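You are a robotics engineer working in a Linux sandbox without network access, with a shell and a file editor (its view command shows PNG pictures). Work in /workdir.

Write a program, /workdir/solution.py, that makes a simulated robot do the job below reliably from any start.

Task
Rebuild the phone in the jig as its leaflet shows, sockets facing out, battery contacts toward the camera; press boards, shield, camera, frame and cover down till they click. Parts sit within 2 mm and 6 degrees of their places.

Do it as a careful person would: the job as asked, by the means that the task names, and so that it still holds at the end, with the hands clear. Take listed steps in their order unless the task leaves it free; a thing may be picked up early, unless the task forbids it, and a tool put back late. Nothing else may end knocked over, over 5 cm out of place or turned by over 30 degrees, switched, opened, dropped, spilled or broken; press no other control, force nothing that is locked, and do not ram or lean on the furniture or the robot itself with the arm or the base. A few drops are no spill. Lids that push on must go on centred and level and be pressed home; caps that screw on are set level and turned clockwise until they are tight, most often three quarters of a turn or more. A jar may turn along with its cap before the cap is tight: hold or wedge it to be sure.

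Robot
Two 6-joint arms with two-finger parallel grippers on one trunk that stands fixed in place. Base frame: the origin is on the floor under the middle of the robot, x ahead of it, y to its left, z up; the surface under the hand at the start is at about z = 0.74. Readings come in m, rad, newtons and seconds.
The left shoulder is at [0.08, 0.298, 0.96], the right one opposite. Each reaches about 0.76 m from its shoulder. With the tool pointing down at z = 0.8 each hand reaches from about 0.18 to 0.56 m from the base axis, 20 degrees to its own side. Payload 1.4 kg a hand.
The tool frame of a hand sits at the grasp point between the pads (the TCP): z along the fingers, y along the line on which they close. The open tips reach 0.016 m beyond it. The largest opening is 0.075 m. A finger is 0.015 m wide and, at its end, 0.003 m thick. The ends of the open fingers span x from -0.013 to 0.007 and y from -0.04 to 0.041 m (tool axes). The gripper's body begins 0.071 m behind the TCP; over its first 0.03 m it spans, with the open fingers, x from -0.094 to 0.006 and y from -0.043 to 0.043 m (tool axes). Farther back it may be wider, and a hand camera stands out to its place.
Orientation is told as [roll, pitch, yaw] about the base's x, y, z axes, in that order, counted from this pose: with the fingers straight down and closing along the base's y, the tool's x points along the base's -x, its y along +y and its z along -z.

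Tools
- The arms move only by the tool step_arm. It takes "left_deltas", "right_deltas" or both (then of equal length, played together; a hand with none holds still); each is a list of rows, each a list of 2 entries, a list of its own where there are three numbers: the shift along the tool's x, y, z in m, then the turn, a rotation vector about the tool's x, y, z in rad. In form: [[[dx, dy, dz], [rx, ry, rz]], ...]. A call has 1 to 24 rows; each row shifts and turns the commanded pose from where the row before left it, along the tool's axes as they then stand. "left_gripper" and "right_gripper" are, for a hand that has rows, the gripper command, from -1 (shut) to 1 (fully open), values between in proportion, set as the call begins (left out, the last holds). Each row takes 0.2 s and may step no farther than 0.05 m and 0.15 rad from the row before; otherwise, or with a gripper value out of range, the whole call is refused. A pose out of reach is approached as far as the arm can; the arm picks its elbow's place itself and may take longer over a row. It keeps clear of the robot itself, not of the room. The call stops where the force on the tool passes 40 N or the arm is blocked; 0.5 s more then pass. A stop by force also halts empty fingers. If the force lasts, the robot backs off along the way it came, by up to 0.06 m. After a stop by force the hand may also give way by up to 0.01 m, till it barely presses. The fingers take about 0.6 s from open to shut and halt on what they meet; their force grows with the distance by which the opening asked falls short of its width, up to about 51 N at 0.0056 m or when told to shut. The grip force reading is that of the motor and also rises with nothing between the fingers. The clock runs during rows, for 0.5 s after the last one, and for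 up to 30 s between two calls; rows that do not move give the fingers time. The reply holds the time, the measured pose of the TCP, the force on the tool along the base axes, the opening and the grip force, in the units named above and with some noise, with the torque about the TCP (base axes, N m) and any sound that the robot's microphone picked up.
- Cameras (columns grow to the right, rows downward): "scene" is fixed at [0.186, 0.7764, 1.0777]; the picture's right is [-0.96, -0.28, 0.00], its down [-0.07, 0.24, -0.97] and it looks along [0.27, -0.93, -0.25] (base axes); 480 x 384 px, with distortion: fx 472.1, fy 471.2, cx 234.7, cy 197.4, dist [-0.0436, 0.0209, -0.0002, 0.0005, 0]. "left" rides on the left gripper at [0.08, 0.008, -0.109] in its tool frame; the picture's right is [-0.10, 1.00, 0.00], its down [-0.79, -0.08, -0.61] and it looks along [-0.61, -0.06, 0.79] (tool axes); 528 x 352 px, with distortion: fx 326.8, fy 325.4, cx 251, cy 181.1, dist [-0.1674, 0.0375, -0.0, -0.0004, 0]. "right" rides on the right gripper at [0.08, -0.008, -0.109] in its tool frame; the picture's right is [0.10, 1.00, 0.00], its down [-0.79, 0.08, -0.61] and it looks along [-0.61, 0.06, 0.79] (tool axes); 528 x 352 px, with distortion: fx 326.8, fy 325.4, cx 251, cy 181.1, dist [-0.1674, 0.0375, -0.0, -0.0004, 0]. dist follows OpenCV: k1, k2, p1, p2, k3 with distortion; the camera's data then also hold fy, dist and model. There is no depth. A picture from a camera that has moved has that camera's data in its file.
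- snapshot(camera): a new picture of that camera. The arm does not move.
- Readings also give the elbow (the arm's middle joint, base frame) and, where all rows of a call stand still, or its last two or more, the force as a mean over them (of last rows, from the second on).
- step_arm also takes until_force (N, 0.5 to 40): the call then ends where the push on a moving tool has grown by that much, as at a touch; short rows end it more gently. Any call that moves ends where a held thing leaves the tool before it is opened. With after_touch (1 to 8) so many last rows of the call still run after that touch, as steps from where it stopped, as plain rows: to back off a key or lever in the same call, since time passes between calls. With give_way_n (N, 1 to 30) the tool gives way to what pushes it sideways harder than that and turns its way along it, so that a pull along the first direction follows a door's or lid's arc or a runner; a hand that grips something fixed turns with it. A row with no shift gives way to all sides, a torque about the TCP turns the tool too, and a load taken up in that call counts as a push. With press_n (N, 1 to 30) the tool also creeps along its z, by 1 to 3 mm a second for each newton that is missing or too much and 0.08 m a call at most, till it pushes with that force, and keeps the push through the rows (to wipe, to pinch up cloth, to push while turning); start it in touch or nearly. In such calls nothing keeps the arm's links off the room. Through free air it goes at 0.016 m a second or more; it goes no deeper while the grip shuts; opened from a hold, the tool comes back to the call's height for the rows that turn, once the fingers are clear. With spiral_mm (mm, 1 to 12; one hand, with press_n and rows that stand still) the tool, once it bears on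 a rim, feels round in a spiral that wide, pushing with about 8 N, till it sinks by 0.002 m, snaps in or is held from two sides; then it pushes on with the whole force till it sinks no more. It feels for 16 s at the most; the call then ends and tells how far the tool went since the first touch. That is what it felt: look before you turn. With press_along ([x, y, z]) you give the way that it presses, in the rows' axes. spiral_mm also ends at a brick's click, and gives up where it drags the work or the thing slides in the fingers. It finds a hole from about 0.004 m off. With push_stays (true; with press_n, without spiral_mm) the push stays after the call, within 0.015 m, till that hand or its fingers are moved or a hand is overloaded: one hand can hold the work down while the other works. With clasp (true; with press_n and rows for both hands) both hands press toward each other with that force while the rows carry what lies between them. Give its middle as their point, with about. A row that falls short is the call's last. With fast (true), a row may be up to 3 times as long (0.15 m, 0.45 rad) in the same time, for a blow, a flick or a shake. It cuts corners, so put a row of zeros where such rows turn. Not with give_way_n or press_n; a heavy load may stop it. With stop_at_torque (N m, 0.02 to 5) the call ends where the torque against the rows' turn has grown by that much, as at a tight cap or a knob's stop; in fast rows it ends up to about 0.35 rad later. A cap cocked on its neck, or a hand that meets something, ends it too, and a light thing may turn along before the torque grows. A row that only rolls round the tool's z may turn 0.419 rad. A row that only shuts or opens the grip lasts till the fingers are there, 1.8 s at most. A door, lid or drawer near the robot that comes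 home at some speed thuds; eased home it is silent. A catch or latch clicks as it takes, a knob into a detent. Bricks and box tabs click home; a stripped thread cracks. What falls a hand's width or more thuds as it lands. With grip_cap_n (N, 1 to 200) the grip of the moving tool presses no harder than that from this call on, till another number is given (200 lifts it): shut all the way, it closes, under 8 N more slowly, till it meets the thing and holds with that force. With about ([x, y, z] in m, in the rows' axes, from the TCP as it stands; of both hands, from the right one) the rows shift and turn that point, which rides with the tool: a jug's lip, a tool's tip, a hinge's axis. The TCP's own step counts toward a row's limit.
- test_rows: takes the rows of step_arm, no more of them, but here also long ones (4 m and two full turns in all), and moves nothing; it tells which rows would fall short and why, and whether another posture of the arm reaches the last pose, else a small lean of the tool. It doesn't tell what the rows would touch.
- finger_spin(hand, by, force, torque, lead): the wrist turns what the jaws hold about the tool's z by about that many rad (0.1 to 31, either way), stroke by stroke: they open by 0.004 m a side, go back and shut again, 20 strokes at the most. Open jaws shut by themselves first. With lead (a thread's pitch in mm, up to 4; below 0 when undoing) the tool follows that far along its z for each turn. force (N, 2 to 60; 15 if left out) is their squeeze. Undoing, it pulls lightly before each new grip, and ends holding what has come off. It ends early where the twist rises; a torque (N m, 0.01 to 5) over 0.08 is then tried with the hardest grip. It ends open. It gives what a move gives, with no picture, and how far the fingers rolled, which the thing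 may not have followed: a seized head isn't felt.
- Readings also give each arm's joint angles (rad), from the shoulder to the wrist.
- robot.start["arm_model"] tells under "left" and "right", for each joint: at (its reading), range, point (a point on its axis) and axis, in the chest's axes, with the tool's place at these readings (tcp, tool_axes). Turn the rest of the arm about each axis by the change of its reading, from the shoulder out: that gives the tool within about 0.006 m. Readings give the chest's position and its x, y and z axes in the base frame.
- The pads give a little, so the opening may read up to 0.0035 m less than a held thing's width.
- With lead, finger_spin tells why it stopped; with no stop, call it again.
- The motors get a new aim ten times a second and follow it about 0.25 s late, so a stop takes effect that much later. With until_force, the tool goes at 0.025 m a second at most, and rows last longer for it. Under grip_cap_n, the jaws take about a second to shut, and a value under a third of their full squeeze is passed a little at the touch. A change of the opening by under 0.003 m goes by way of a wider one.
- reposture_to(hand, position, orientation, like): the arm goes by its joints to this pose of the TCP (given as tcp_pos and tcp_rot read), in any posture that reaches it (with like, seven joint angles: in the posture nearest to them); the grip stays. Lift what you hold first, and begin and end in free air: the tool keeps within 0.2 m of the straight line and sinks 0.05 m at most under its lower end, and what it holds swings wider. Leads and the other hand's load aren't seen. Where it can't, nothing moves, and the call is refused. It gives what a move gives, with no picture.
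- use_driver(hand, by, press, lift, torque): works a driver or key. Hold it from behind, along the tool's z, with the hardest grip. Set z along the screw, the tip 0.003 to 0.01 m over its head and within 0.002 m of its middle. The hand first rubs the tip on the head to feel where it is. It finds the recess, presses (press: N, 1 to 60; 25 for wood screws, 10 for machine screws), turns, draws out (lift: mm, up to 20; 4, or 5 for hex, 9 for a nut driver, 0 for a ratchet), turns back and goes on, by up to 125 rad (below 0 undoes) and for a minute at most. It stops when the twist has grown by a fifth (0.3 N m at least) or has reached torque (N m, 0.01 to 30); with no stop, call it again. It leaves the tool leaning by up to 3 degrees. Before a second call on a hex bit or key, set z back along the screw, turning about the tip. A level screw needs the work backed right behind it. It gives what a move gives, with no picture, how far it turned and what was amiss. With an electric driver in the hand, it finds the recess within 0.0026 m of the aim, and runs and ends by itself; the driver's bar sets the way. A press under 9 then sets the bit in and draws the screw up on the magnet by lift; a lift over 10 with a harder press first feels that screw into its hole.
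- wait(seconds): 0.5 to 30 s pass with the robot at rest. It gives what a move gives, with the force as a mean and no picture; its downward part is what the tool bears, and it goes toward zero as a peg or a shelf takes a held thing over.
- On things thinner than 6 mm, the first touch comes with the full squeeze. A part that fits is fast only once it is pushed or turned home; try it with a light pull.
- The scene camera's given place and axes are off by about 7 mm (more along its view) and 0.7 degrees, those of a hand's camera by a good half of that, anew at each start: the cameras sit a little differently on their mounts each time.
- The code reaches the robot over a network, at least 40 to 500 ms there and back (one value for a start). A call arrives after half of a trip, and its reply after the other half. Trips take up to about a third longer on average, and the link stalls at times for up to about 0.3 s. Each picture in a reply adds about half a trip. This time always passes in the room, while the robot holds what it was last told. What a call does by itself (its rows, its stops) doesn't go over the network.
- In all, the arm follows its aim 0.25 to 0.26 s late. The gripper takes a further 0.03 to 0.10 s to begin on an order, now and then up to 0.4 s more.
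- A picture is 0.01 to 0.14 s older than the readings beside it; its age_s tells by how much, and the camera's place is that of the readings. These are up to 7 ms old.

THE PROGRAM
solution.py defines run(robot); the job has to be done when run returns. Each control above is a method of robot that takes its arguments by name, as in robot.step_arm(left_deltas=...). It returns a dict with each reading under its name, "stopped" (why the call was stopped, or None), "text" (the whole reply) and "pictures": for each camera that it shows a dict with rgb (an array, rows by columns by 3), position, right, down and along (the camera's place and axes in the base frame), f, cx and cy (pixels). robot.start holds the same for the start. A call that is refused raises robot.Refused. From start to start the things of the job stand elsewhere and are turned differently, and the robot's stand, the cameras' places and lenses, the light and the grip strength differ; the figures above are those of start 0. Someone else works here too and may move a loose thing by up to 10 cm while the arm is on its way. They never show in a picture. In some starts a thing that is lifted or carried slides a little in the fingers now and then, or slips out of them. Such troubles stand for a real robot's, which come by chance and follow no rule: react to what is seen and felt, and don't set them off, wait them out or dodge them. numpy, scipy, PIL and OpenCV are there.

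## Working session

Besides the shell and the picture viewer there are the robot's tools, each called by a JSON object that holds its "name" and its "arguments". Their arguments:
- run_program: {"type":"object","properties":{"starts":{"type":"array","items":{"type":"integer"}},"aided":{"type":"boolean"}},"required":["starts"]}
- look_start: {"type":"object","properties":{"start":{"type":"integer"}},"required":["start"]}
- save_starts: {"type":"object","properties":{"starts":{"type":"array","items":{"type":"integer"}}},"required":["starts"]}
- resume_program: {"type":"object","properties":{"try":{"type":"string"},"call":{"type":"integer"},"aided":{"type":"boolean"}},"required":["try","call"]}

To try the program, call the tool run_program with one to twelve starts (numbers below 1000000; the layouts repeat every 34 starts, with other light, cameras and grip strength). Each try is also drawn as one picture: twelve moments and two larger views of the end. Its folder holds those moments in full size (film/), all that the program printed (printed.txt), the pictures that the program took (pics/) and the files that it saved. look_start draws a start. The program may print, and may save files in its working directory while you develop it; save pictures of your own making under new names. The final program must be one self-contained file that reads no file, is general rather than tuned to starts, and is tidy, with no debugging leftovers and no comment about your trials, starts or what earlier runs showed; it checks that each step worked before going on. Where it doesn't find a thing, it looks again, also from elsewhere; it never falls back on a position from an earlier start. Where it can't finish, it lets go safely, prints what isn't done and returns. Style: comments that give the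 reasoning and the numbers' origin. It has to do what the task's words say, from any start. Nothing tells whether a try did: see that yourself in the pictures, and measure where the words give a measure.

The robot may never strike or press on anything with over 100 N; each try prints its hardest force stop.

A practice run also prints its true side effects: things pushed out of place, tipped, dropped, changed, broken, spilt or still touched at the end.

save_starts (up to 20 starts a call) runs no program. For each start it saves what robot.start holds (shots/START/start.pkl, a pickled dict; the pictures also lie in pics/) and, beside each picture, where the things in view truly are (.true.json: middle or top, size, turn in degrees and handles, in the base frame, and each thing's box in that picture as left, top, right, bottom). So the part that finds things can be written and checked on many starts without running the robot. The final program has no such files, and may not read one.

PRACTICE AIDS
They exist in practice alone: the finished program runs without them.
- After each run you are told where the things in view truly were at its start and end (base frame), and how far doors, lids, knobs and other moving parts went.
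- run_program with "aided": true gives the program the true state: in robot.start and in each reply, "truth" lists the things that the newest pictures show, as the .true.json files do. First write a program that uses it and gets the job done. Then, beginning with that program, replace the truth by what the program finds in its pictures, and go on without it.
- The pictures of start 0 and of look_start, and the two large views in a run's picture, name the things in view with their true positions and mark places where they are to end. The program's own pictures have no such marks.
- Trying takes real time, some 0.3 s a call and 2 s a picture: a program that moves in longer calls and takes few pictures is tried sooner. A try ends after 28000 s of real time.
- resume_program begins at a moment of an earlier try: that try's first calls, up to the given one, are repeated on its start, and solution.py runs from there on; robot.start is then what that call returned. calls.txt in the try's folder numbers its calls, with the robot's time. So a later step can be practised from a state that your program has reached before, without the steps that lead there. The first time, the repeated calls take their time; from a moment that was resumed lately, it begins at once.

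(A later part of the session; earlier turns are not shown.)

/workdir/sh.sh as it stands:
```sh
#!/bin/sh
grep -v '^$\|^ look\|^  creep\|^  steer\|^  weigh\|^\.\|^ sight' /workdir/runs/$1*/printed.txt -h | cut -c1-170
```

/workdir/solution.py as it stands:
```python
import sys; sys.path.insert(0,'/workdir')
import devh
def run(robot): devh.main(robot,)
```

{"name": "run_program", "arguments": {"starts": [47], "aided": true}}

```text
start 47: the program ran to its end; ended at 865 s after 975 calls; force stops 0; side effects: ph frame is still touched; ph battery is still touched; picture: runs/038_start47/film.png
truly, at the start (base frame, m): blue earphone socket middle [0.476, 0.183, 0.756], turned -85.0 degrees; round gold buzzer motor middle [0.484, 0.088, 0.756], turned -85.0 degrees; black ringer speaker middle [0.437, 0.102, 0.756], turned -85.0 degrees; slim black battery middle [0.376, -0.206, 0.757], turned -2.0 degrees; teal logic board middle [0.531, 0.178, 0.756], turned -85.0 degrees; silver shield cover middle [0.554, 0.099, 0.753], turned -85.0 degrees; square camera module middle [0.48, 0.135, 0.758], turned -85.0 degrees; green port board middle [0.432, 0.165, 0.756], turned -85.0 degrees; white middle frame middle [0.481, -0.164, 0.755], turned -92.0 degrees; red back cover middle [0.475, -0.256, 0.755], turned -92.0 degrees; white parts board middle [0.495, 0.129, 0.747], turned -85.0 degrees; grey parts board middle [0.452, -0.209, 0.749], turned -92.0 degrees; cracked display middle [0.503, 0.353, 0.756], turned -90.0 degrees; black spares board middle [0.503, 0.353, 0.747], turned -90.0 degrees
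truly, at the end (base frame, m): round gold buzzer motor middle [0.62, -0.069, 0.77], turned -98.0 degrees; slim black battery middle [0.559, -0.047, 0.774], turned -90.0 degrees; teal logic board middle [0.582, -0.052, 0.77], turned -90.0 degrees; silver shield cover middle [0.597, -0.041, 0.771], turned -90.0 degrees; square camera module middle [0.619, -0.052, 0.771], turned -90.0 degrees; green port board middle [0.525, -0.041, 0.77], turned -89.0 degrees; white middle frame middle [0.573, -0.052, 0.77], turned -90.0 degrees; red back cover middle [0.475, -0.256, 0.755], turned -92.0 degrees; stripped grey chassis middle [0.573, -0.052, 0.767], turned -90.0 degrees; white parts board middle [0.495, 0.128, 0.747], turned -85.0 degrees; grey parts board middle [0.452, -0.209, 0.749], turned -92.0 degrees; phone rebuild leaflet middle [0.807, 0.007, 0.873], turned -80.0 degrees; black spares board middle [0.503, 0.353, 0.747], turned -90.0 degrees; red scrap tray middle [0.628, 0.338, 0.75], turned -90.0 degrees
```

```bash
cd /workdir; ./sh.sh 038 | cut -c1-150
```

```text
===== logic board
pick[6] logic board left 0 50
picked[21] tip [-0.  -0.9  1.5] rot [-0.3 -0.5 -0.4] 15.0
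hover[30]  edge [ 0.5 -0.4  1.7 -0.2  0.2  0. ] F [-4.8  4.2  0.6] tips [12.9 13.7  1.5] 15.0
   [35] t=54.6  ['heard: snap']
rubbed[35]  edge [0.4 0.7 1.1 0.1 0.2 0.2] F [ 2.3 -2.8  2.4] tips [12.9 13.7  1.5] 15.0
INSPECT[41] logic board [ 0.3  0.4  0.3 -0.7 -0.2  0.2] sd [0.1 0.3 0.2 0.2 0.2 0.3] True 0
   TRUTH[41] logic board xy [-0.  0.] yaw 0.0 tilt 0 [0.768, 0.772] chassis [0.573, -0.052, 0.767] -90.0
===== shield
pick[41] shield right 0 45
picked[83] tip [ 0.1 -0.5  0.7] rot [-0.5  1.4 -0. ] 19.8
hover[94]  edge [-0.5  0.8  3.2 -0.3 -0.1  0.1] F [-2.3 -2.2  1.6] tips [ 0.  -0.8  0.7] 19.8
rubbed[100]  edge [-0.3  0.4  1.2  1.  -0.3 -0.1] F [-2.3 -1.1  2. ] tips [-0.  -0.9  0.6] 19.8
   [101] t=126.5  ['heard: snap']
INSPECT[107] shield [-0.4  0.1  0.2  1.5  0.6 -0.1] sd [0.2 0.4 0.3 0.7 0.9 0.9] True 0
   TRUTH[107] shield xy [0.  0.4] yaw 0.0 tilt 0 [0.77, 0.773] chassis [0.573, -0.052, 0.767] -90.0
===== camera
pick[107] camera right 0 45
picked[120] tip [-0.   1.2  2.1] rot [-0.4 -0.1  0.3] 10.9
hover[132]  edge [-0.5 -0.9  3.3 -0.4  0.   0.3] F [-2.1 -0.7 -0.1] tips [-0.1  1.2  2.2] 10.9
the camera does not go in
RECOVER[213] 10.9
   TRUTH[213] camera xy [-1.2  2.8] yaw -1.0 tilt 3 [0.768, 0.776] chassis [0.573, -0.052, 0.767] -90.0
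hover[229]  edge [ 0.7 -0.6  3.9  0.   0.3  0. ] F [5.  2.  0.5] tips [-0.   1.1  2.3] 10.9
the camera does not go in
RECOVER[299] 10.9
   TRUTH[299] camera xy [-0.2  2.8] yaw 0.0 tilt 3 [0.768, 0.776] chassis [0.573, -0.052, 0.767] -90.0
hover[325]  edge [-0.5  0.7  6.1  0.5 -0.   0. ] F [-5.6 -3.6  2.1] tips [-0.   0.9  2.4] 10.9
   [368] t=331.7  ['heard: snap']
rubbed[368]  edge [ 0.2 -3.   0.4 -0.5 -0.1  0.3] F [ 1.4 -0.1  3. ] tips [-0.1  0.8  2.3] 10.9
INSPECT[374] camera [-0.2  0.1 -0.  -1.4 -0.6  0.5] sd [0.3 0.4 0.3 1.3 1.6 1.8] True 0
   TRUTH[374] camera xy [-0.2 -0.2] yaw 0.0 tilt 0 [0.767, 0.775] chassis [0.573, -0.052, 0.767] -90.0
===== buzzer
pick[374] buzzer right 0 40
picked[431] tip [-0.1  0.2  1.3] rot [ 0.4 -0.8 -0.4] 9.9
hover[443]  edge [-0.  -0.5  1.1 -1.  -0.3 -0.2] F [-2.4 -1.4  0.1] tips [-0.1  0.2  1.3] 9.9
rubbed[467]  edge [ 0.2 -0.8 -0.3 -2.4 -0.9 -1.5] F [3.9 1.7 2.5] tips [-0.1  0.2  1.5] 9.9
INSPECT[474] buzzer [ 0.1  0.1 -0.1  6.3 -0.  -0. ] sd [0.2 0.3 0.2 0.7 0.7 0.8] False 0
   TRUTH[474] buzzer xy [-0.1  0.5] yaw -5.0 tilt 7 [0.767, 0.773] chassis [0.573, -0.052, 0.767] -90.0
===== earphone socket
pick[474] earphone socket left 0 50
picked[499] tip [-0.2  0.7  2.3] rot [ 0.4  0.1 -0.1] 8.0
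TAMP[499]
   TRUTH[499] buzzer xy [-0.1  0.5] yaw -5.0 tilt 7 [0.767, 0.773] chassis [0.573, -0.052, 0.767] -90.0
hover[499]  edge [-256.2 -147.5   14.8   -2.     0.6    6. ] F [ 1.1  0.1 -3.4] tips [-0.2  0.7  2.3] 8.0
TAMPED[499]
hover[513]  edge [ 0.7  0.4  4.  -0.2 -0.1 -0.2] F [-1.1  0.7  1.1] tips [-0.2  0.6  2.3] 8.0
rubbed[531]  edge [ 0.   0.7 -0.   0.6  0.   0.3] F [ 3.1 -2.2  3.4] tips [-0.2  0.5  2.3] 8.0
INSPECT[538] earphone socket [-0.4 -0.3 -0.1  0.1 -0.3 -0.4] sd [0.3 0.3 0.1 0.8 0.9 1.6] False 0
   TRUTH[538] earphone socket xy [-0.8 -0.6] yaw 0.0 tilt 0 [0.767, 0.772] chassis [0.573, -0.052, 0.767] -90.0
   TRUTH[538] buzzer xy [-0.1  0.5] yaw -6.0 tilt 7 [0.767, 0.773] chassis [0.573, -0.052, 0.767] -90.0
===== port board
pick[538] port board left 0 35
picked[553] tip [0.  0.9 1.8] rot [-0.4 -1.9  2.6] 8.0
hover[561]  edge [ 0.3  0.1  5.5 -0.8  0.5  0.5] F [0.2 0.5 1.4] tips [0.4 0.8 1.7] 8.0
   [569] t=520.1  ['heard: snap']
rubbed[569]  edge [ 0.4 -0.1  1.   0.8  0.4  0.8] F [-0.1 -0.3  0.6] tips [0.4 0.9 1.7] 8.0
INSPECT[575] port board [0.  0.5 0.3 4.6 0.4 0.8] sd [0.2 0.4 0.3 1.4 0.9 1. ] True 0
   TRUTH[575] port board xy [0.5 0. ] yaw 1.0 tilt 0 [0.767, 0.772] chassis [0.573, -0.052, 0.767] -90.0
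   TRUTH[575] buzzer xy [-0.1  0.5] yaw -6.0 tilt 7 [0.767, 0.773] chassis [0.573, -0.052, 0.767] -90.0
===== speaker
pick[575] speaker right 0 30
picked[604] tip [-0.1 -0.2  2.5] rot [ 0.6 -0.3  0.1] 16.0
hover[613]  edge [-0.6 -1.   3.2 -0.4  0.   0.3] F [-5.3 -2.3  1.1] tips [-0.1 -0.4  2.6] 16.0
rubbed[622]  edge [ 0.1  0.3 -0.   0.4 -0.1 -0. ] F [-1.  -1.5  0.5] tips [-0.2 -0.5  2.7] 16.0
INSPECT[629] speaker [ 0.   0.3  0.   0.3 -0.2 -0.4] sd [0.2 0.2 0.1 0.7 0.8 1.1] False 0
   TRUTH[629] speaker xy [-0.1  1. ] yaw 1.0 tilt 0 [0.767, 0.772] chassis [0.573, -0.052, 0.767] -90.0
   TRUTH[629] buzzer xy [-0.1  0.5] yaw -7.0 tilt 7 [0.767, 0.773] chassis [0.573, -0.052, 0.767] -90.0
===== frame
pick[629] frame right 0 30
picked[642] tip [-0.1 -0.8 -0.6] rot [-0.1  0.9 -0.6] 58.2
hover[658]  edge [-0.9  3.2  2.9 -6.3 -0.2  0.1] F [-0.1  0.2 -0.8] tips [ -0.1 -28.5  -0.7] 58.2
hooked[701]  edge [-0.  -0.7  0.1 -1.  -0.  -0.2] F [ 2.9 -0.1  2. ] tips [ -0.1 -28.4  -0.9] 58.2
   [703] t=646.2  ['heard: snap']
INSPECT[709] frame [ 0.3 -0.1 -0.3 -0.2  0.  -0.1] sd [0.1 0.1 0.2 0.1 0.2 0.1] True 0
   TRUTH[709] frame xy [-0.  0.] yaw 0.0 tilt 0 [0.766, 0.774] chassis [0.573, -0.052, 0.767] -90.0
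   TRUTH[709] buzzer xy [-0.1 -0.5] yaw -8.0 tilt 4 [0.768, 0.773] chassis [0.573, -0.052, 0.767] -90.0
===== battery
pick[709] battery right 0 30
picked[721] tip [-0.  -0.2  2.4] rot [ 0.7 -0.   0.4] 39.0
hover[731]  edge [-0.1 -0.6  8.  -0.5 -0.4 -0.3] F [-1.1 -1.1  1.7] tips [-0.  -0.3  2.6] 39.0
the battery does not go in
RECOVER[810] 39.0
   TRUTH[810] battery xy [-0.3  1.5] yaw 0.0 tilt 0 [0.771, 0.778] chassis [0.573, -0.052, 0.767] -90.0
hover[825]  edge [ 0.1 -0.1  8.2  0.2  0.2  0. ] F [-2.8 -0.8  0.8] tips [-0.  -0.5  2.8] 39.0
the battery does not go in
RECOVER[868] 39.0
   TRUTH[868] battery xy [-0.3  1.5] yaw 0.0 tilt 1 [0.771, 0.778] chassis [0.573, -0.052, 0.767] -90.0
hover[894]  edge [-0.7  0.5  7.9  0.  -0.2 -0. ] F [ 0.2 -0.2  0.6] tips [-0.1 -0.2  2.7] 39.0
the battery does not go in
RECOVER[975] 39.0
   TRUTH[975] battery xy [-0.3  1.5] yaw 0.0 tilt 1 [0.771, 0.778] chassis [0.573, -0.052, 0.767] -90.0
Traceback (most recent call last):
  File "/workdir/devh.py", line 134, in main
    if J.bench.parts[i] not in J.bench.built: J.install(J.bench.parts[i])
                                              ~~~~~~~~~^^^^^^^^^^^^^^^^^^
  File "/workdir/devh.py", line 92, in g
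    r=f(self,*a,**k)
  File "/workdir/prog.py", line 1647, in install
    self.recover(part)
    ~~~~~~~~~~~~^^^^^^
  File "/workdir/devh.py", line 92, in g
    r=f(self,*a,**k)
  File "/workdir/devh.py", line 91, in g
    if before: before(self,*a,**k)
               ~~~~~~^^^^^^^^^^^^^
  File "/workdir/devh.py", line 113, in cnt
    if fails[0]>MAXFAIL: raise RuntimeError('too many recoveries')
                         ^^^^^^^^^^^^^^^^^^^^^^^^^^^^^^^^^^^^^^^^^
RuntimeError: too many recoveries
END calls 975 real 1392
```

```bash
cd /workdir; awk '/^===== batt/,/^RECOVER/' runs/038*/printed.txt | grep '^\.look\|^ look' | cut -c1-130 | head -24; echo; awk '/^===== camera/,/^RECOVER/' runs/038*/printed.txt | grep -v '^$\|creep' | cut -c1-200 | head -44; ls runs/034*/pics | tail -3
```

```text
 look[711] r 0.2s q0.72 d [ 3.6 -1.9  2.1 -0.5 -0.7 -0. ] gre0.54 bat0.77 cov0.90 fin0.76
 look[715] r 0.2s q0.76 d [ 0.8 -0.5  0.3  0.3 -0.   0.1] gre0.52 bat0.83 cov0.89 fin0.79
 look[718] r 0.2s q0.74 d [ 0.5  0.  -0.   0.1 -0.   0. ] gre0.53 bat0.80 cov0.91 fin0.79
 look[720] r 0.2s q0.75 d [ 0.  -0.3 -0.1 -0.  -0.   0. ] gre0.56 bat0.80 cov0.89 fin0.71
 look[723] r 0.3s q0.68 d [-1.1  1.2  0.8  0.2  0.1  0.1] jig0.64 cha0.69 fin0.62 bat0.75
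.look[723]  edge [ 4.5 -2.6 49.2 -0.2  0.1  0.2] F [-3.3 -3.  -0.4] tips [-0.  -0.3  2.6] 39.0
 look[728] r 0.4s q0.61 d [-0.2  0.5 -0.  -0.1  0.  -0. ] jig0.50 cha0.71 fin0.68 bat0.65
.look[728]  edge [-0.6  0.3 13.3 -0.2 -0.2 -0.3] F [1.7 1.6 0.2] tips [-0.  -0.3  2.6] 39.0
 look[731] r 0.3s q0.56 d [-0.   0.3  0.8  0.  -0.  -0. ] jig0.46 cha0.68 fin0.68 bat0.65
.look[731]  edge [-0.1 -0.6  8.  -0.5 -0.4 -0.3] F [-1.1 -1.1  1.7] tips [-0.  -0.3  2.6] 39.0
 look[737] r 0.5s q0.58 d [-1.4  0.4 -0.2  0.1  0.1  0.1] jig0.47 cha0.73 fin0.68 bat0.69
.look[737]  edge [-0.4  0.1  4.6 -0.2 -0.4  0. ] F [0.6 0.5 1.6] tips [-0.  -0.2  2.6] 39.0
 look[743] r 0.5s q0.57 d [-0.3  0.2  0.4  0.  -0.  -0. ] jig0.45 cha0.73 fin0.68 bat0.64
.look[743]  edge [-0.4  0.2  4.4  0.  -0.3 -0. ] F [1.  0.2 4. ] tips [-0.  -0.3  2.6] 39.0
 look[749] r 0.5s q0.58 d [ 0.   0.1  0.6  0.  -0.1 -0. ] jig0.45 cha0.75 fin0.69 bat0.67
.look[749]  edge [-0.4  0.3  4.4 -0.  -0.3 -0. ] F [-1.   0.2  3.9] tips [ 0.  -0.3  2.7] 39.0
 look[755] r 0.4s q0.58 d [-0.3  0.1  0.3  0.1 -0.1  0. ] jig0.45 cha0.74 fin0.69 bat0.66
.look[755]  edge [-0.4  0.3  4.3  0.1 -0.3 -0.1] F [-4.2 -1.2  4.1] tips [ 0.  -0.3  2.7] 39.0
 look[759] r 0.6s q0.59 d [-0.2  0.2  0.5  0.  -0.   0. ] jig0.48 cha0.74 fin0.69 bat0.68
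.look[759]  edge [-0.4  0.3  4.3  0.  -0.3 -0.1] F [-0.1  1.1  4.5] tips [ 0.  -0.3  2.7] 39.0
 look[765] r 0.4s q0.58 d [-0.3  0.2  0.3  0.  -0.1  0. ] jig0.46 cha0.74 fin0.69 bat0.67
.look[765]  edge [-0.4  0.4  4.3  0.1 -0.4 -0.1] F [-2.  -0.1  5.6] tips [ 0.  -0.3  2.7] 39.0
 look[771] r 0.4s q0.61 d [-0.1  0.2  0.4  0.  -0.  -0.1] jig0.50 cha0.75 fin0.69 bat0.73
.look[771]  edge [-0.4  0.3  4.3  0.  -0.4 -0.1] F [-1.2  0.1  6.2] tips [ 0.  -0.4  2.7] 39.0

===== camera
.ck 107 t=133.8 real=172
pick[107] camera right 0 45
 look[109] r 0.1s q0.65 d [-2.4  2.4 -0.9 -0.2  0.2  0.6] whi0.64 cam0.61 buz0.71 ear0.68 fin0.63
 look[113] r 0.3s q0.57 d [ 1.9 -2.5 -0.3  0.1 -0.1 -0. ] whi0.53 cam0.55 buz0.76 ear0.79 por0.50 spe0.73 fin0.64
 look[117] r 0.2s q0.51 d [ 0.6 -0.6  0.1 -0.1 -0.  -0.1] whi0.44 cam0.60 buz0.78 ear0.83 por0.51 spe0.71 fin0.67
 look[119] r 0.2s q0.52 d [ 0.2 -0.1  0.2  0.  -0.1 -0. ] whi0.46 cam0.63 buz0.79 ear0.78 por0.51 spe0.72 fin0.69
picked[120] tip [-0.   1.2  2.1] rot [-0.4 -0.1  0.3] 10.9
.ck 120 t=147.6 real=187
 look[122] r 0.3s q0.54 d [ 1.  -3.7 -0.8  0.1  0.2 -0.2] jig0.55 cha0.54 fin0.71 cam0.69
.look[122]  edge [ 5.3 -2.7 34.2 -1.3 -0.4 -0.7] F [ 7.1  4.2 -1.5] tips [-0.1  1.2  2.2] 10.9
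 look[127] r 0.3s q0.42 d [-0.3  2.4  0.9  0.  -0.   0.1] jig0.40 cha0.42 fin0.77 cam0.63
.look[127]  edge [-2.2 -0.5 10.7 -0.1  0.6  0.5] F [-3.1 -2.4  1.9] tips [-0.1  1.2  2.2] 10.9
 look[132] r 0.2s q0.34 d [-1.   0.9 -0.1  0.1 -0.1  0. ] jig0.58 cha0.33 fin0.76 cam0.56
.look[132]  edge [-0.5 -0.9  3.3 -0.4  0.   0.3] F [-2.1 -0.7 -0.1] tips [-0.1  1.2  2.2] 10.9
hover[132]  edge [-0.5 -0.9  3.3 -0.4  0.   0.3] F [-2.1 -0.7 -0.1] tips [-0.1  1.2  2.2] 10.9
 look[138] r 0.3s q0.35 d [-1.2  0.8 -0.1  0.  -0.2  0.2] jig0.66 cha0.33 fin0.74 cam0.61
.look[138]  edge [ 0.2 -1.6  2.1 -0.7 -0.  -0.2] F [-1.1 -1.5  1.6] tips [-0.1  1.2  2.2] 10.9
  steer[138] (-0.5 -0.9 3.3|0.8 -2.1 -0.1) (-0.5 -0.6 3.1|1.2 -2.6 1.5) (-0.6 -0.6 2.8|1.7 -4.0 -0.5) (-0.8 2.1 4.4|3.1 -2.9 1.3) (0.4 0.1 1.9|3.7 -5.7 2.0) (0.1 0.1 2.2|1.5 -1.0 1.6)
 look[144] r 0.3s q0.36 d [0.  0.1 0.  0.1 0.  0.1] jig0.64 cha0.34 fin0.74 cam0.61
.look[144]  edge [-0.2 -0.3  1.6 -0.7  0.2 -0.1] F [-1.4 -1.9  1.7] tips [-0.1  1.2  2.3] 10.9
  steer[144] (0.2 -1.6 2.1|1.5 -1.1 1.6) (0.1 -1.4 2.1|1.1 -1.8 0.7) (-0.4 -0.5 1.2|1.7 -3.0 2.6) (-0.5 -0.5 1.4|0.7 -2.4 1.2) (-0.3 -0.4 1.4|1.2 -3.4 2.2) (-0.3 -0.4 1.5|1.9 -1.4 1.7)
 look[150] r 0.3s q0.35 d [-0.2  0.5  0.5  0.   0.   0.1] jig0.64 cha0.34 fin0.75 cam0.57
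.look[150]  edge [-1.4  1.8  1.9 -0.2  0.4  0.1] F [-2.  -1.9  2.3] tips [-0.1  1.2  2.2] 10.9
  steer[150] (-0.2 -0.3 1.6|1.9 -1.4 1.7) (-0.2 -0.3 1.5|0.5 -2.0 2.3) (0.1 -0.3 1.4|2.6 -4.1 3.1) (0.1 -0.2 1.2|3.0 -4.7 2.8) (0.2 -0.1 1.4|0.9 -2.2 2.7) (-1.0 1.9 1.5|1.9 -2.0 2.3)
 look[156] r 0.3s q0.37 d [-0.1  0.6  0.1  0.  -0.  -0.1] jig0.65 cha0.35 fin0.75 cam0.57
.look[156]  edge [-1.3  2.8  1.9  0.1  0.3  0.3] F [-0.4  0.9  2.5] tips [-0.1  1.2  2.2] 10.9
  steer[156] (-1.4 1.8 1.9|1.9 -2.0 2.3) (-1.8 2.3 2.3|0.4 0.1 1.5) (-1.2 2.6 2.1|1.2 -2.4 2.2) (-1.4 2.6 2.3|-0.4 0.3 1.5) (-0.9 2.8 1.9|-0.3 -0.8 2.2) (-1.0 2.7 2.0|-0.9 -0.4 2.5)
 look[162] r 0.2s q0.36 d [-0.3  0.2  0.5  0.  -0.  -0. ] jig0.59 cha0.34 fin0.75 cam0.62
.look[162]  edge [ 0.5  1.2  1.4 -0.3 -0.4 -0.1] F [-0.4 -0.2  1.1] tips [-0.1  1.2  2.3] 10.9
  steer[162] (-1.3 2.8 1.9|-0.9 -0.4 2.5) (-0.6 2.7 1.8|-1.2 1.4 1.5) (-0.3 2.8 1.7|-1.8 3.4 1.7) (-0.0 2.4 1.5|0.5 0.0 1.5) (0.1 1.7 1.6|-1.8 3.1 1.4) (0.2 1.1 1.1|0.2 -0.4 1.1)
 look[168] r 0.3s q0.35 d [ 0.2 -0.4  0.  -0.   0.  -0.1] jig0.55 cha0.34 fin0.73 cam0.64
.look[168]  edge [ 0.5  0.2  1.5 -0.3 -0.6  0. ] F [3.4 2.3 2.8] tips [-0.1  1.2  2.3] 10.9
  steer[168] (0.5 1.2 1.4|0.2 -0.4 1.1) (0.7 0.8 1.7|-0.0 1.1 1.8) (0.6 0.6 1.9|-0.7 1.8 1.6) (0.1 0.2 1.6|-0.2 2.2 1.6) (-0.1 0.1 1.7|-2.6 4.9 2.3) (-0.3 -0.1 1.7|-2.4 3.4 2.8)
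 look[174] r 0.4s q0.35 d [ 0.2 -0.8  0.5 -0.  -0.1  0.1] jig0.40 cha0.35 fin0.73 cam0.62
.look[174]  edge [ 0.3  0.   1.5 -0.4 -0.3 -0.7] F [-1.8 -1.1  3. ] tips [-0.1  1.2  2.3] 10.9
  steer[174] (0.5 0.2 1.5|-2.4 3.4 2.8) (0.3 0.2 1.4|-1.3 3.3 1.3) (0.3 0.2 1.3|-2.6 3.2 2.4) (0.5 0.2 1.3|-2.4 3.4 2.4) (0.5 0.2 1.2|-1.2 2.1 2.2) (0.2 0.1 1.0|1.1 -1.8 3.0)
 look[180] r 0.3s q0.37 d [-0.  -0.1  0.3  0.  -0.  -0. ] jig0.37 cha0.37 fin0.73 cam0.65
.look[180]  edge [ 0.1  0.   1.4 -0.5 -0.2 -0.6] F [-0.8 -1.9  3.4] tips [-0.1  1.2  2.3] 10.9
  steer[180] (0.3 0.0 1.5|1.1 -1.8 3.0) (0.6 0.3 1.5|1.5 -1.6 3.8) (0.3 0.1 1.7|1.7 -1.4 2.6) (0.3 0.1 1.6|0.6 -0.8 2.8) (0.3 0.1 1.5|0.0 -0.1 3.7) (0.3 0.0 1.3|1.9 -0.8 3.4)
 look[185] r 0.3s q0.37 d [ 0.2  0.   0.2  0.  -0.   0. ] jig0.36 cha0.37 fin0.72 cam0.66
.look[185]  edge [ 0.   0.1  1.4 -0.4 -0.2 -0.7] F [-2.6  0.3  5.2] tips [-0.1  1.2  2.3] 10.9
  steer[185] (0.1 0.0 1.4|1.9 -0.8 3.4) (0.1 -0.1 1.4|0.8 -0.9 4.3) (-0.0 0.0 1.7|-2.7 3.6 3.3) (-0.0 -0.0 1.4|-0.3 1.0 4.4) (-0.0 -0.0 1.3|-0.2 -2.6 5.2)
 look[191] r 0.3s q0.37 d [ 0.  -0.3  0.6  0.  -0.   0. ] jig0.33 cha0.37 fin0.74 cam0.60
793_left.png
795_left.json
795_left.png
```

```bash
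cd /workdir; ls; wc -l src/*; cat mk.sh sh.sh build.sh; cat devh.py
```

```text
__pycache__
ba.py
build.sh
dev.py
devh.py
ed.py
exp1.py
exp10.py
exp11.py
exp12.py
exp2.py
exp3.py
exp4.py
exp5.py
exp6.py
exp7.py
exp8.py
exp9.py
greyV2.pkl
jigV2.pkl
kin.py
layouts.pkl
m_all.py
m_finger.py
mk.sh
models.py
mont.py
old
p1.py
p2.py
par.json
pics
prog.py
rect.py
runs
sh.sh
shots
solution.py
solution_fallback.py
src
start0
t24.py
t5.py
t_seek.py
t_seek2.py
tools.py
u1.py
u10.py
u11.py
u12.py
u13.py
u14.py
u15.py
u16.py
u17.py
u2.py
u3.py
u4.py
u5.py
u6.py
u7.py
u8.py
u9.py
v
vis.py
whiteV3.pkl
zz.py
   83 src/a_geometry.py
  209 src/b_shapes.py
  311 src/c_vision.py
  275 src/d_arm.py
  294 src/e_bench.py
  522 src/f_job.py
 1694 total
#!/bin/sh
cd /workdir; ./build.sh; python3 -c "import devh" && printf "import sys; sys.path.insert(0,'/workdir')\nimport devh\ndef run(robot): devh.main(robot,$1)\n" > solution.py; date
#!/bin/sh
grep -v '^$\|^ look\|^  creep\|^  steer\|^  weigh\|^\.\|^ sight' /workdir/runs/$1*/printed.txt -h | cut -c1-170
#!/bin/sh
cd /workdir; cat src/[a-z]_*.py > prog.py
"""development harness"""
import sys,time,pickle,os,traceback; sys.path.insert(0,'/workdir')
os.environ['OMP_NUM_THREADS']='1'
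import numpy as np, cv2
import prog as S
from prog import *
np.set_printoptions(precision=2,suppress=True,linewidth=200)
MAXFAIL=4
SKIP=('stopped in','t:','left_','right_','chest','left joints','right joints')
NAMES={'logic board':'teal logic board','shield':'silver shield cover','camera':'square camera module','buzzer':'round gold buzzer motor','earphone socket':'blue earphone socket','speaker':'black ringer speaker','port board':'green port board','frame':'white middle frame','battery':'slim black battery','cover':'red back cover'}
def tr(R,part):
    t=R.truth.get(NAMES[part.name]); c=R.truth.get('stripped grey chassis')
    if t and c:
        d=1000*(np.array(t['centre'])-c['centre']); print(f"   TRUTH[{t['n']}]",part.name,'xy',np.round([-d[1]-part.seat[0,3],d[0]-part.seat[1,3]],1),'yaw',t['yaw']-c['yaw'],'tilt',t['tilt'],t['foot_top_z'],'chassis',c['centre'],c['yaw'])
class Rob:
    def __init__(s,robot,start=None,n=0): s.robot=robot; s.start=start or robot.start; s.Refused=robot.Refused; s.n=n; s.truth={}; s.t=0; s.t0=time.time()
    def __getstate__(s): return {}
    def __getattr__(s,name):
        if name.startswith('__'): raise AttributeError(name)
        def f(**kw):
            r=getattr(s.robot,name)(**kw); s.n+=1; s.t=r.get('t',s.t)
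            for t in r.get('truth',[]) or []: s.truth[t['name']]=dict(t,n=s.n)
            if name=='snapshot':
                if 'heard' in r.get('text',''): print(f'   [{s.n}] snapshot',re.findall('heard.*',r['text']))
            else:
                ex=[l[:110] for l in r['text'].split('\n') if l.strip() and not l.startswith(SKIP)]
                if ex or r.get('stopped'): print(f'   [{s.n}] t={s.t}',r.get("stopped") or '',ex)
            return r
        return f
def gam(im,g=0.65): return (255*(np.clip(im,0,255)/255)**g).astype(np.uint8)[...,::-1].copy()
def zoom(view,centre=None,half=(70,50),scale=4,mode='pd'):
    P=view.picture
    if centre is None:
        f=[at for t,at in view.placed if t.name=='fingers'][0]; centre=apply(f,TIP+[0,0,3])
    elif isinstance(centre,str): centre=[at for t,at in view.placed if t.name.startswith(centre)][0][:3,3]
    c=P.project(np.array(centre,float)); hx,hy=half
    X,Y=np.meshgrid(np.arange(hx,-hx,-1/scale),np.arange(hy,-hy,-1/scale)); uv=np.stack([X,Y],-1)+c
    im=gam(P.sample(uv)); out=[]
    if 'p' in mode: out.append(im.copy())
    if 'd' in mode:
        E=Edges(P,view.placed,len(view.traced),3); d=im.copy()
        w,pl=agreement(E.place,E.worth,np.zeros(len(E.place)),1.0) if len(E.place) else ([],[])
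        for u,ww,wt in zip(E.uv,w,E.weight):
            a=(np.array(half)-(u-c))*scale
            cv2.circle(d,tuple((a*16).astype(int)),18,(0,255,0) if ww>0.2*wt else (0,0,255),-1,cv2.LINE_AA,4)
        out.append(d)
    if 'r' in mode: out.append(gam(cv2.GaussianBlur(cast(uv/P.f,view.placed)[1][...,:3].astype(np.float32),(0,0),0.5*scale)))
    return np.hstack(out)
def tw(T): return (to_twist(T)*DEGREES).round(1)
def instrument(R):
    os.makedirs('z',exist_ok=True)
    look0=S.Bench.look; sight0=S.Bench.sight; cr0=S.Arm.creep
    def look(self,arm,site,*a,**k):
        cam,sp=arm.camera(site,1); t0=time.process_time(); v=look0(self,arm,site,*a,**k); t0=time.process_time()-t0
        d=twist_between(cam@inverse(arm.mount),v.camera@inverse(arm.mount))*DEGREES
        print(f' look[{R.n}] {arm.side[0]} {t0:.1f}s q{v.support(*[t for t in v.traced if not t.carried]):.2f} d',d.round(1),' '.join(f'{t.name[:3]}{v.support(t):.2f}' for t,n in zip(v.traced,v.sought) if n>3))
        w=copy.copy(v); w.picture=copy.copy(v.picture); w.picture.rgb=v.picture.rgb.astype(np.uint8)
        pickle.dump(w,open(f'z/{R.n:03d}.pkl','wb'))
        return v
    def sight(self,arm,site,*a,**k):
        ok=sight0(self,arm,site,*a,**k); print(f' sight[{R.n}]',arm.side,site.base.name,ok,(site.base.pose[:3,3].round(),round(float(yaw_of(site.base.pose)),1)) if ok else ''); return ok
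    def creep(self,tool,frame,*a,**k):
        tr=[]; mv=self.move
        m=lambda: -to_twist(inverse(frame)@tool@inverse(self.tool)@frame)
        tr.append(m())
        def move(*aa,**kk): mv(*aa,**kk); tr.append(m())
        self.move=move
        try: cr0(self,tool,frame,*a,**k)
        finally: del self.move
        print(f'  creep[{R.n}]',' '.join('(%.1f %.1f %.1f)'%tuple(x[:3]) for x in tr),'rot',(57.3*m()[3:]).round(1))
    S.Arm.creep=creep; S.Bench.look=look; S.Bench.sight=sight
    steer0=Job.steer
    def steer(J,arm,p,goal,*a,**k):
        tr=[]; mv=arm.move
        m=lambda: '(%.1f %.1f %.1f|%.1f %.1f %.1f)'%(*(-J.miss(p,np.eye(4))[:3]),*(arm.force@J.chassis.pose[:3,:3]))
        tr.append(m())
        def move(*aa,**kk): mv(*aa,**kk); tr.append(m())
        arm.move=move
        try: steer0(J,arm,p,goal,*a,**k)
        finally:
            del arm.move
            print(f'  steer[{R.n}]',' '.join(tr))
    Job.steer=steer
    weigh0=Bench.weigh
    def weigh(b,p,*a):
        r=weigh0(b,p,*a); print('  weigh %.1f'%r[0],tw(inverse(p.seat)@r[1])); return r
    Bench.weigh=weigh
    def wrap(name,after=None,before=None,cls=Job):
        f=getattr(cls,name)
        def g(self,*a,**k):
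            if before: before(self,*a,**k)
            r=f(self,*a,**k)
            if after: after(self,*a,**k)
            return r
        setattr(cls,name,g)
    def st(tag):
        def f(J,arm,*a):
            p=arm.held
            ex=f'{np.round(a[0],1)} {a[1]}' if tag=='.push' else ''
            if p: print(f'{tag}[{R.n}]',ex,'edge',(-J.miss(p,np.eye(4))).round(1),'F',arm.force,'tips',J.tips_on(p).round(1),round(arm.gap,1))
            elif tag=='.push': print(f'.push[{R.n}]',ex,arm.force)
        return f
    wrap('look_in',st('.look')); wrap('push',st('.push')); wrap('hover',st('hover')); wrap('rub_in',st('rubbed')); wrap('hook_on',st('hooked'))
    wrap('pick',lambda J,g: print(f'picked[{R.n}] tip',(J.tips_on(g.part)-[*g.tip[:2],0]).round(1),'rot',tw(inverse(g.part.pose)@g.arm.fingers.pose@inverse(g.hand))[3:],round(g.arm.gap,1)),
         lambda J,g: print(f'pick[{R.n}]',g.part.name,g.arm.side,g.heading,round(180-lean_of(g.hand))))
    wrap('inspect',lambda J,arm,p: (print(f'INSPECT[{R.n}]',p.name,tw(J.offset(p)),'sd',(np.sqrt(np.diag(p.spread))*DEGREES).round(1),J.clicked(p),J.popped),tr(R,p),tr(R,J.bench.parts[3]) if p.name!='buzzer' and J.bench.parts[3] in J.bench.built else 0))
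    wrap('tamp',lambda J,arm,p,u: print(f'TAMPED[{R.n}]'),lambda J,arm,p,u: (print(f'TAMP[{R.n}]'),tr(R,u)))
    wrap('insert',None,lambda J,p: checkpoint(R,J,f'{R.n}'))
    wrap('install',None,lambda J,p: (print('=====',p.name),checkpoint(R,J,f'{R.n}')))
    fails=[0]
    def cnt(J,p):
        fails[0]+=1
        if fails[0]>MAXFAIL: raise RuntimeError('too many recoveries')
    wrap('recover',None,cnt)
    wrap('recover',None,lambda J,p: (print(f'RECOVER[{R.n}]',J.grasp and J.grasp.arm.gap),tr(R,p)))
    wrap('nudge',None,lambda J,p: print(f'NUDGE[{R.n}]'))
    wrap('touch',None,lambda J,p,*a: print(f'TOUCH[{R.n}]',p.name))
    wrap('set_down',None,lambda J,*a: print(f'SETDOWN[{R.n}]'))
    wrap('search',lambda b,p,*a: (print(f'FOUND[{R.n}]',tw(p.pose)),tr(R,p)),lambda b,p,*a: print(f'SEARCH[{R.n}]'),Bench)
def loadview(f):
    v=pickle.load(open(f,'rb')); v.picture.rgb=v.picture.rgb.astype(np.float32); return v
def checkpoint(R,obj,tag):
    pickle.dump((R.n,R.start,obj),open(f'ck_{tag}.pkl','wb')); print(f'.ck {tag} t={R.t} real={time.time()-R.t0:.0f}')
def restore(robot,f):
    n,start,J=pickle.load(open(f,'rb')); R=Rob(robot,start,n)
    for a in J.bench.arms: a.robot=R
    return R,J
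def main(robot,ck=None,which=range(10)):
    if ck: R,J=restore(robot,ck); instrument(R)
    else: R=Rob(robot); instrument(R); J=Job(R)
    try:
        if not ck: J.bench.survey()
        for i in which:
            if J.bench.parts[i] not in J.bench.built: J.install(J.bench.parts[i])
        if len(which)==10: J.withdraw()
    except Exception: traceback.print_exc(file=sys.stdout)
    print(f'END calls {R.n} real {time.time()-R.t0:.0f}'); print('\n'*3000)
```

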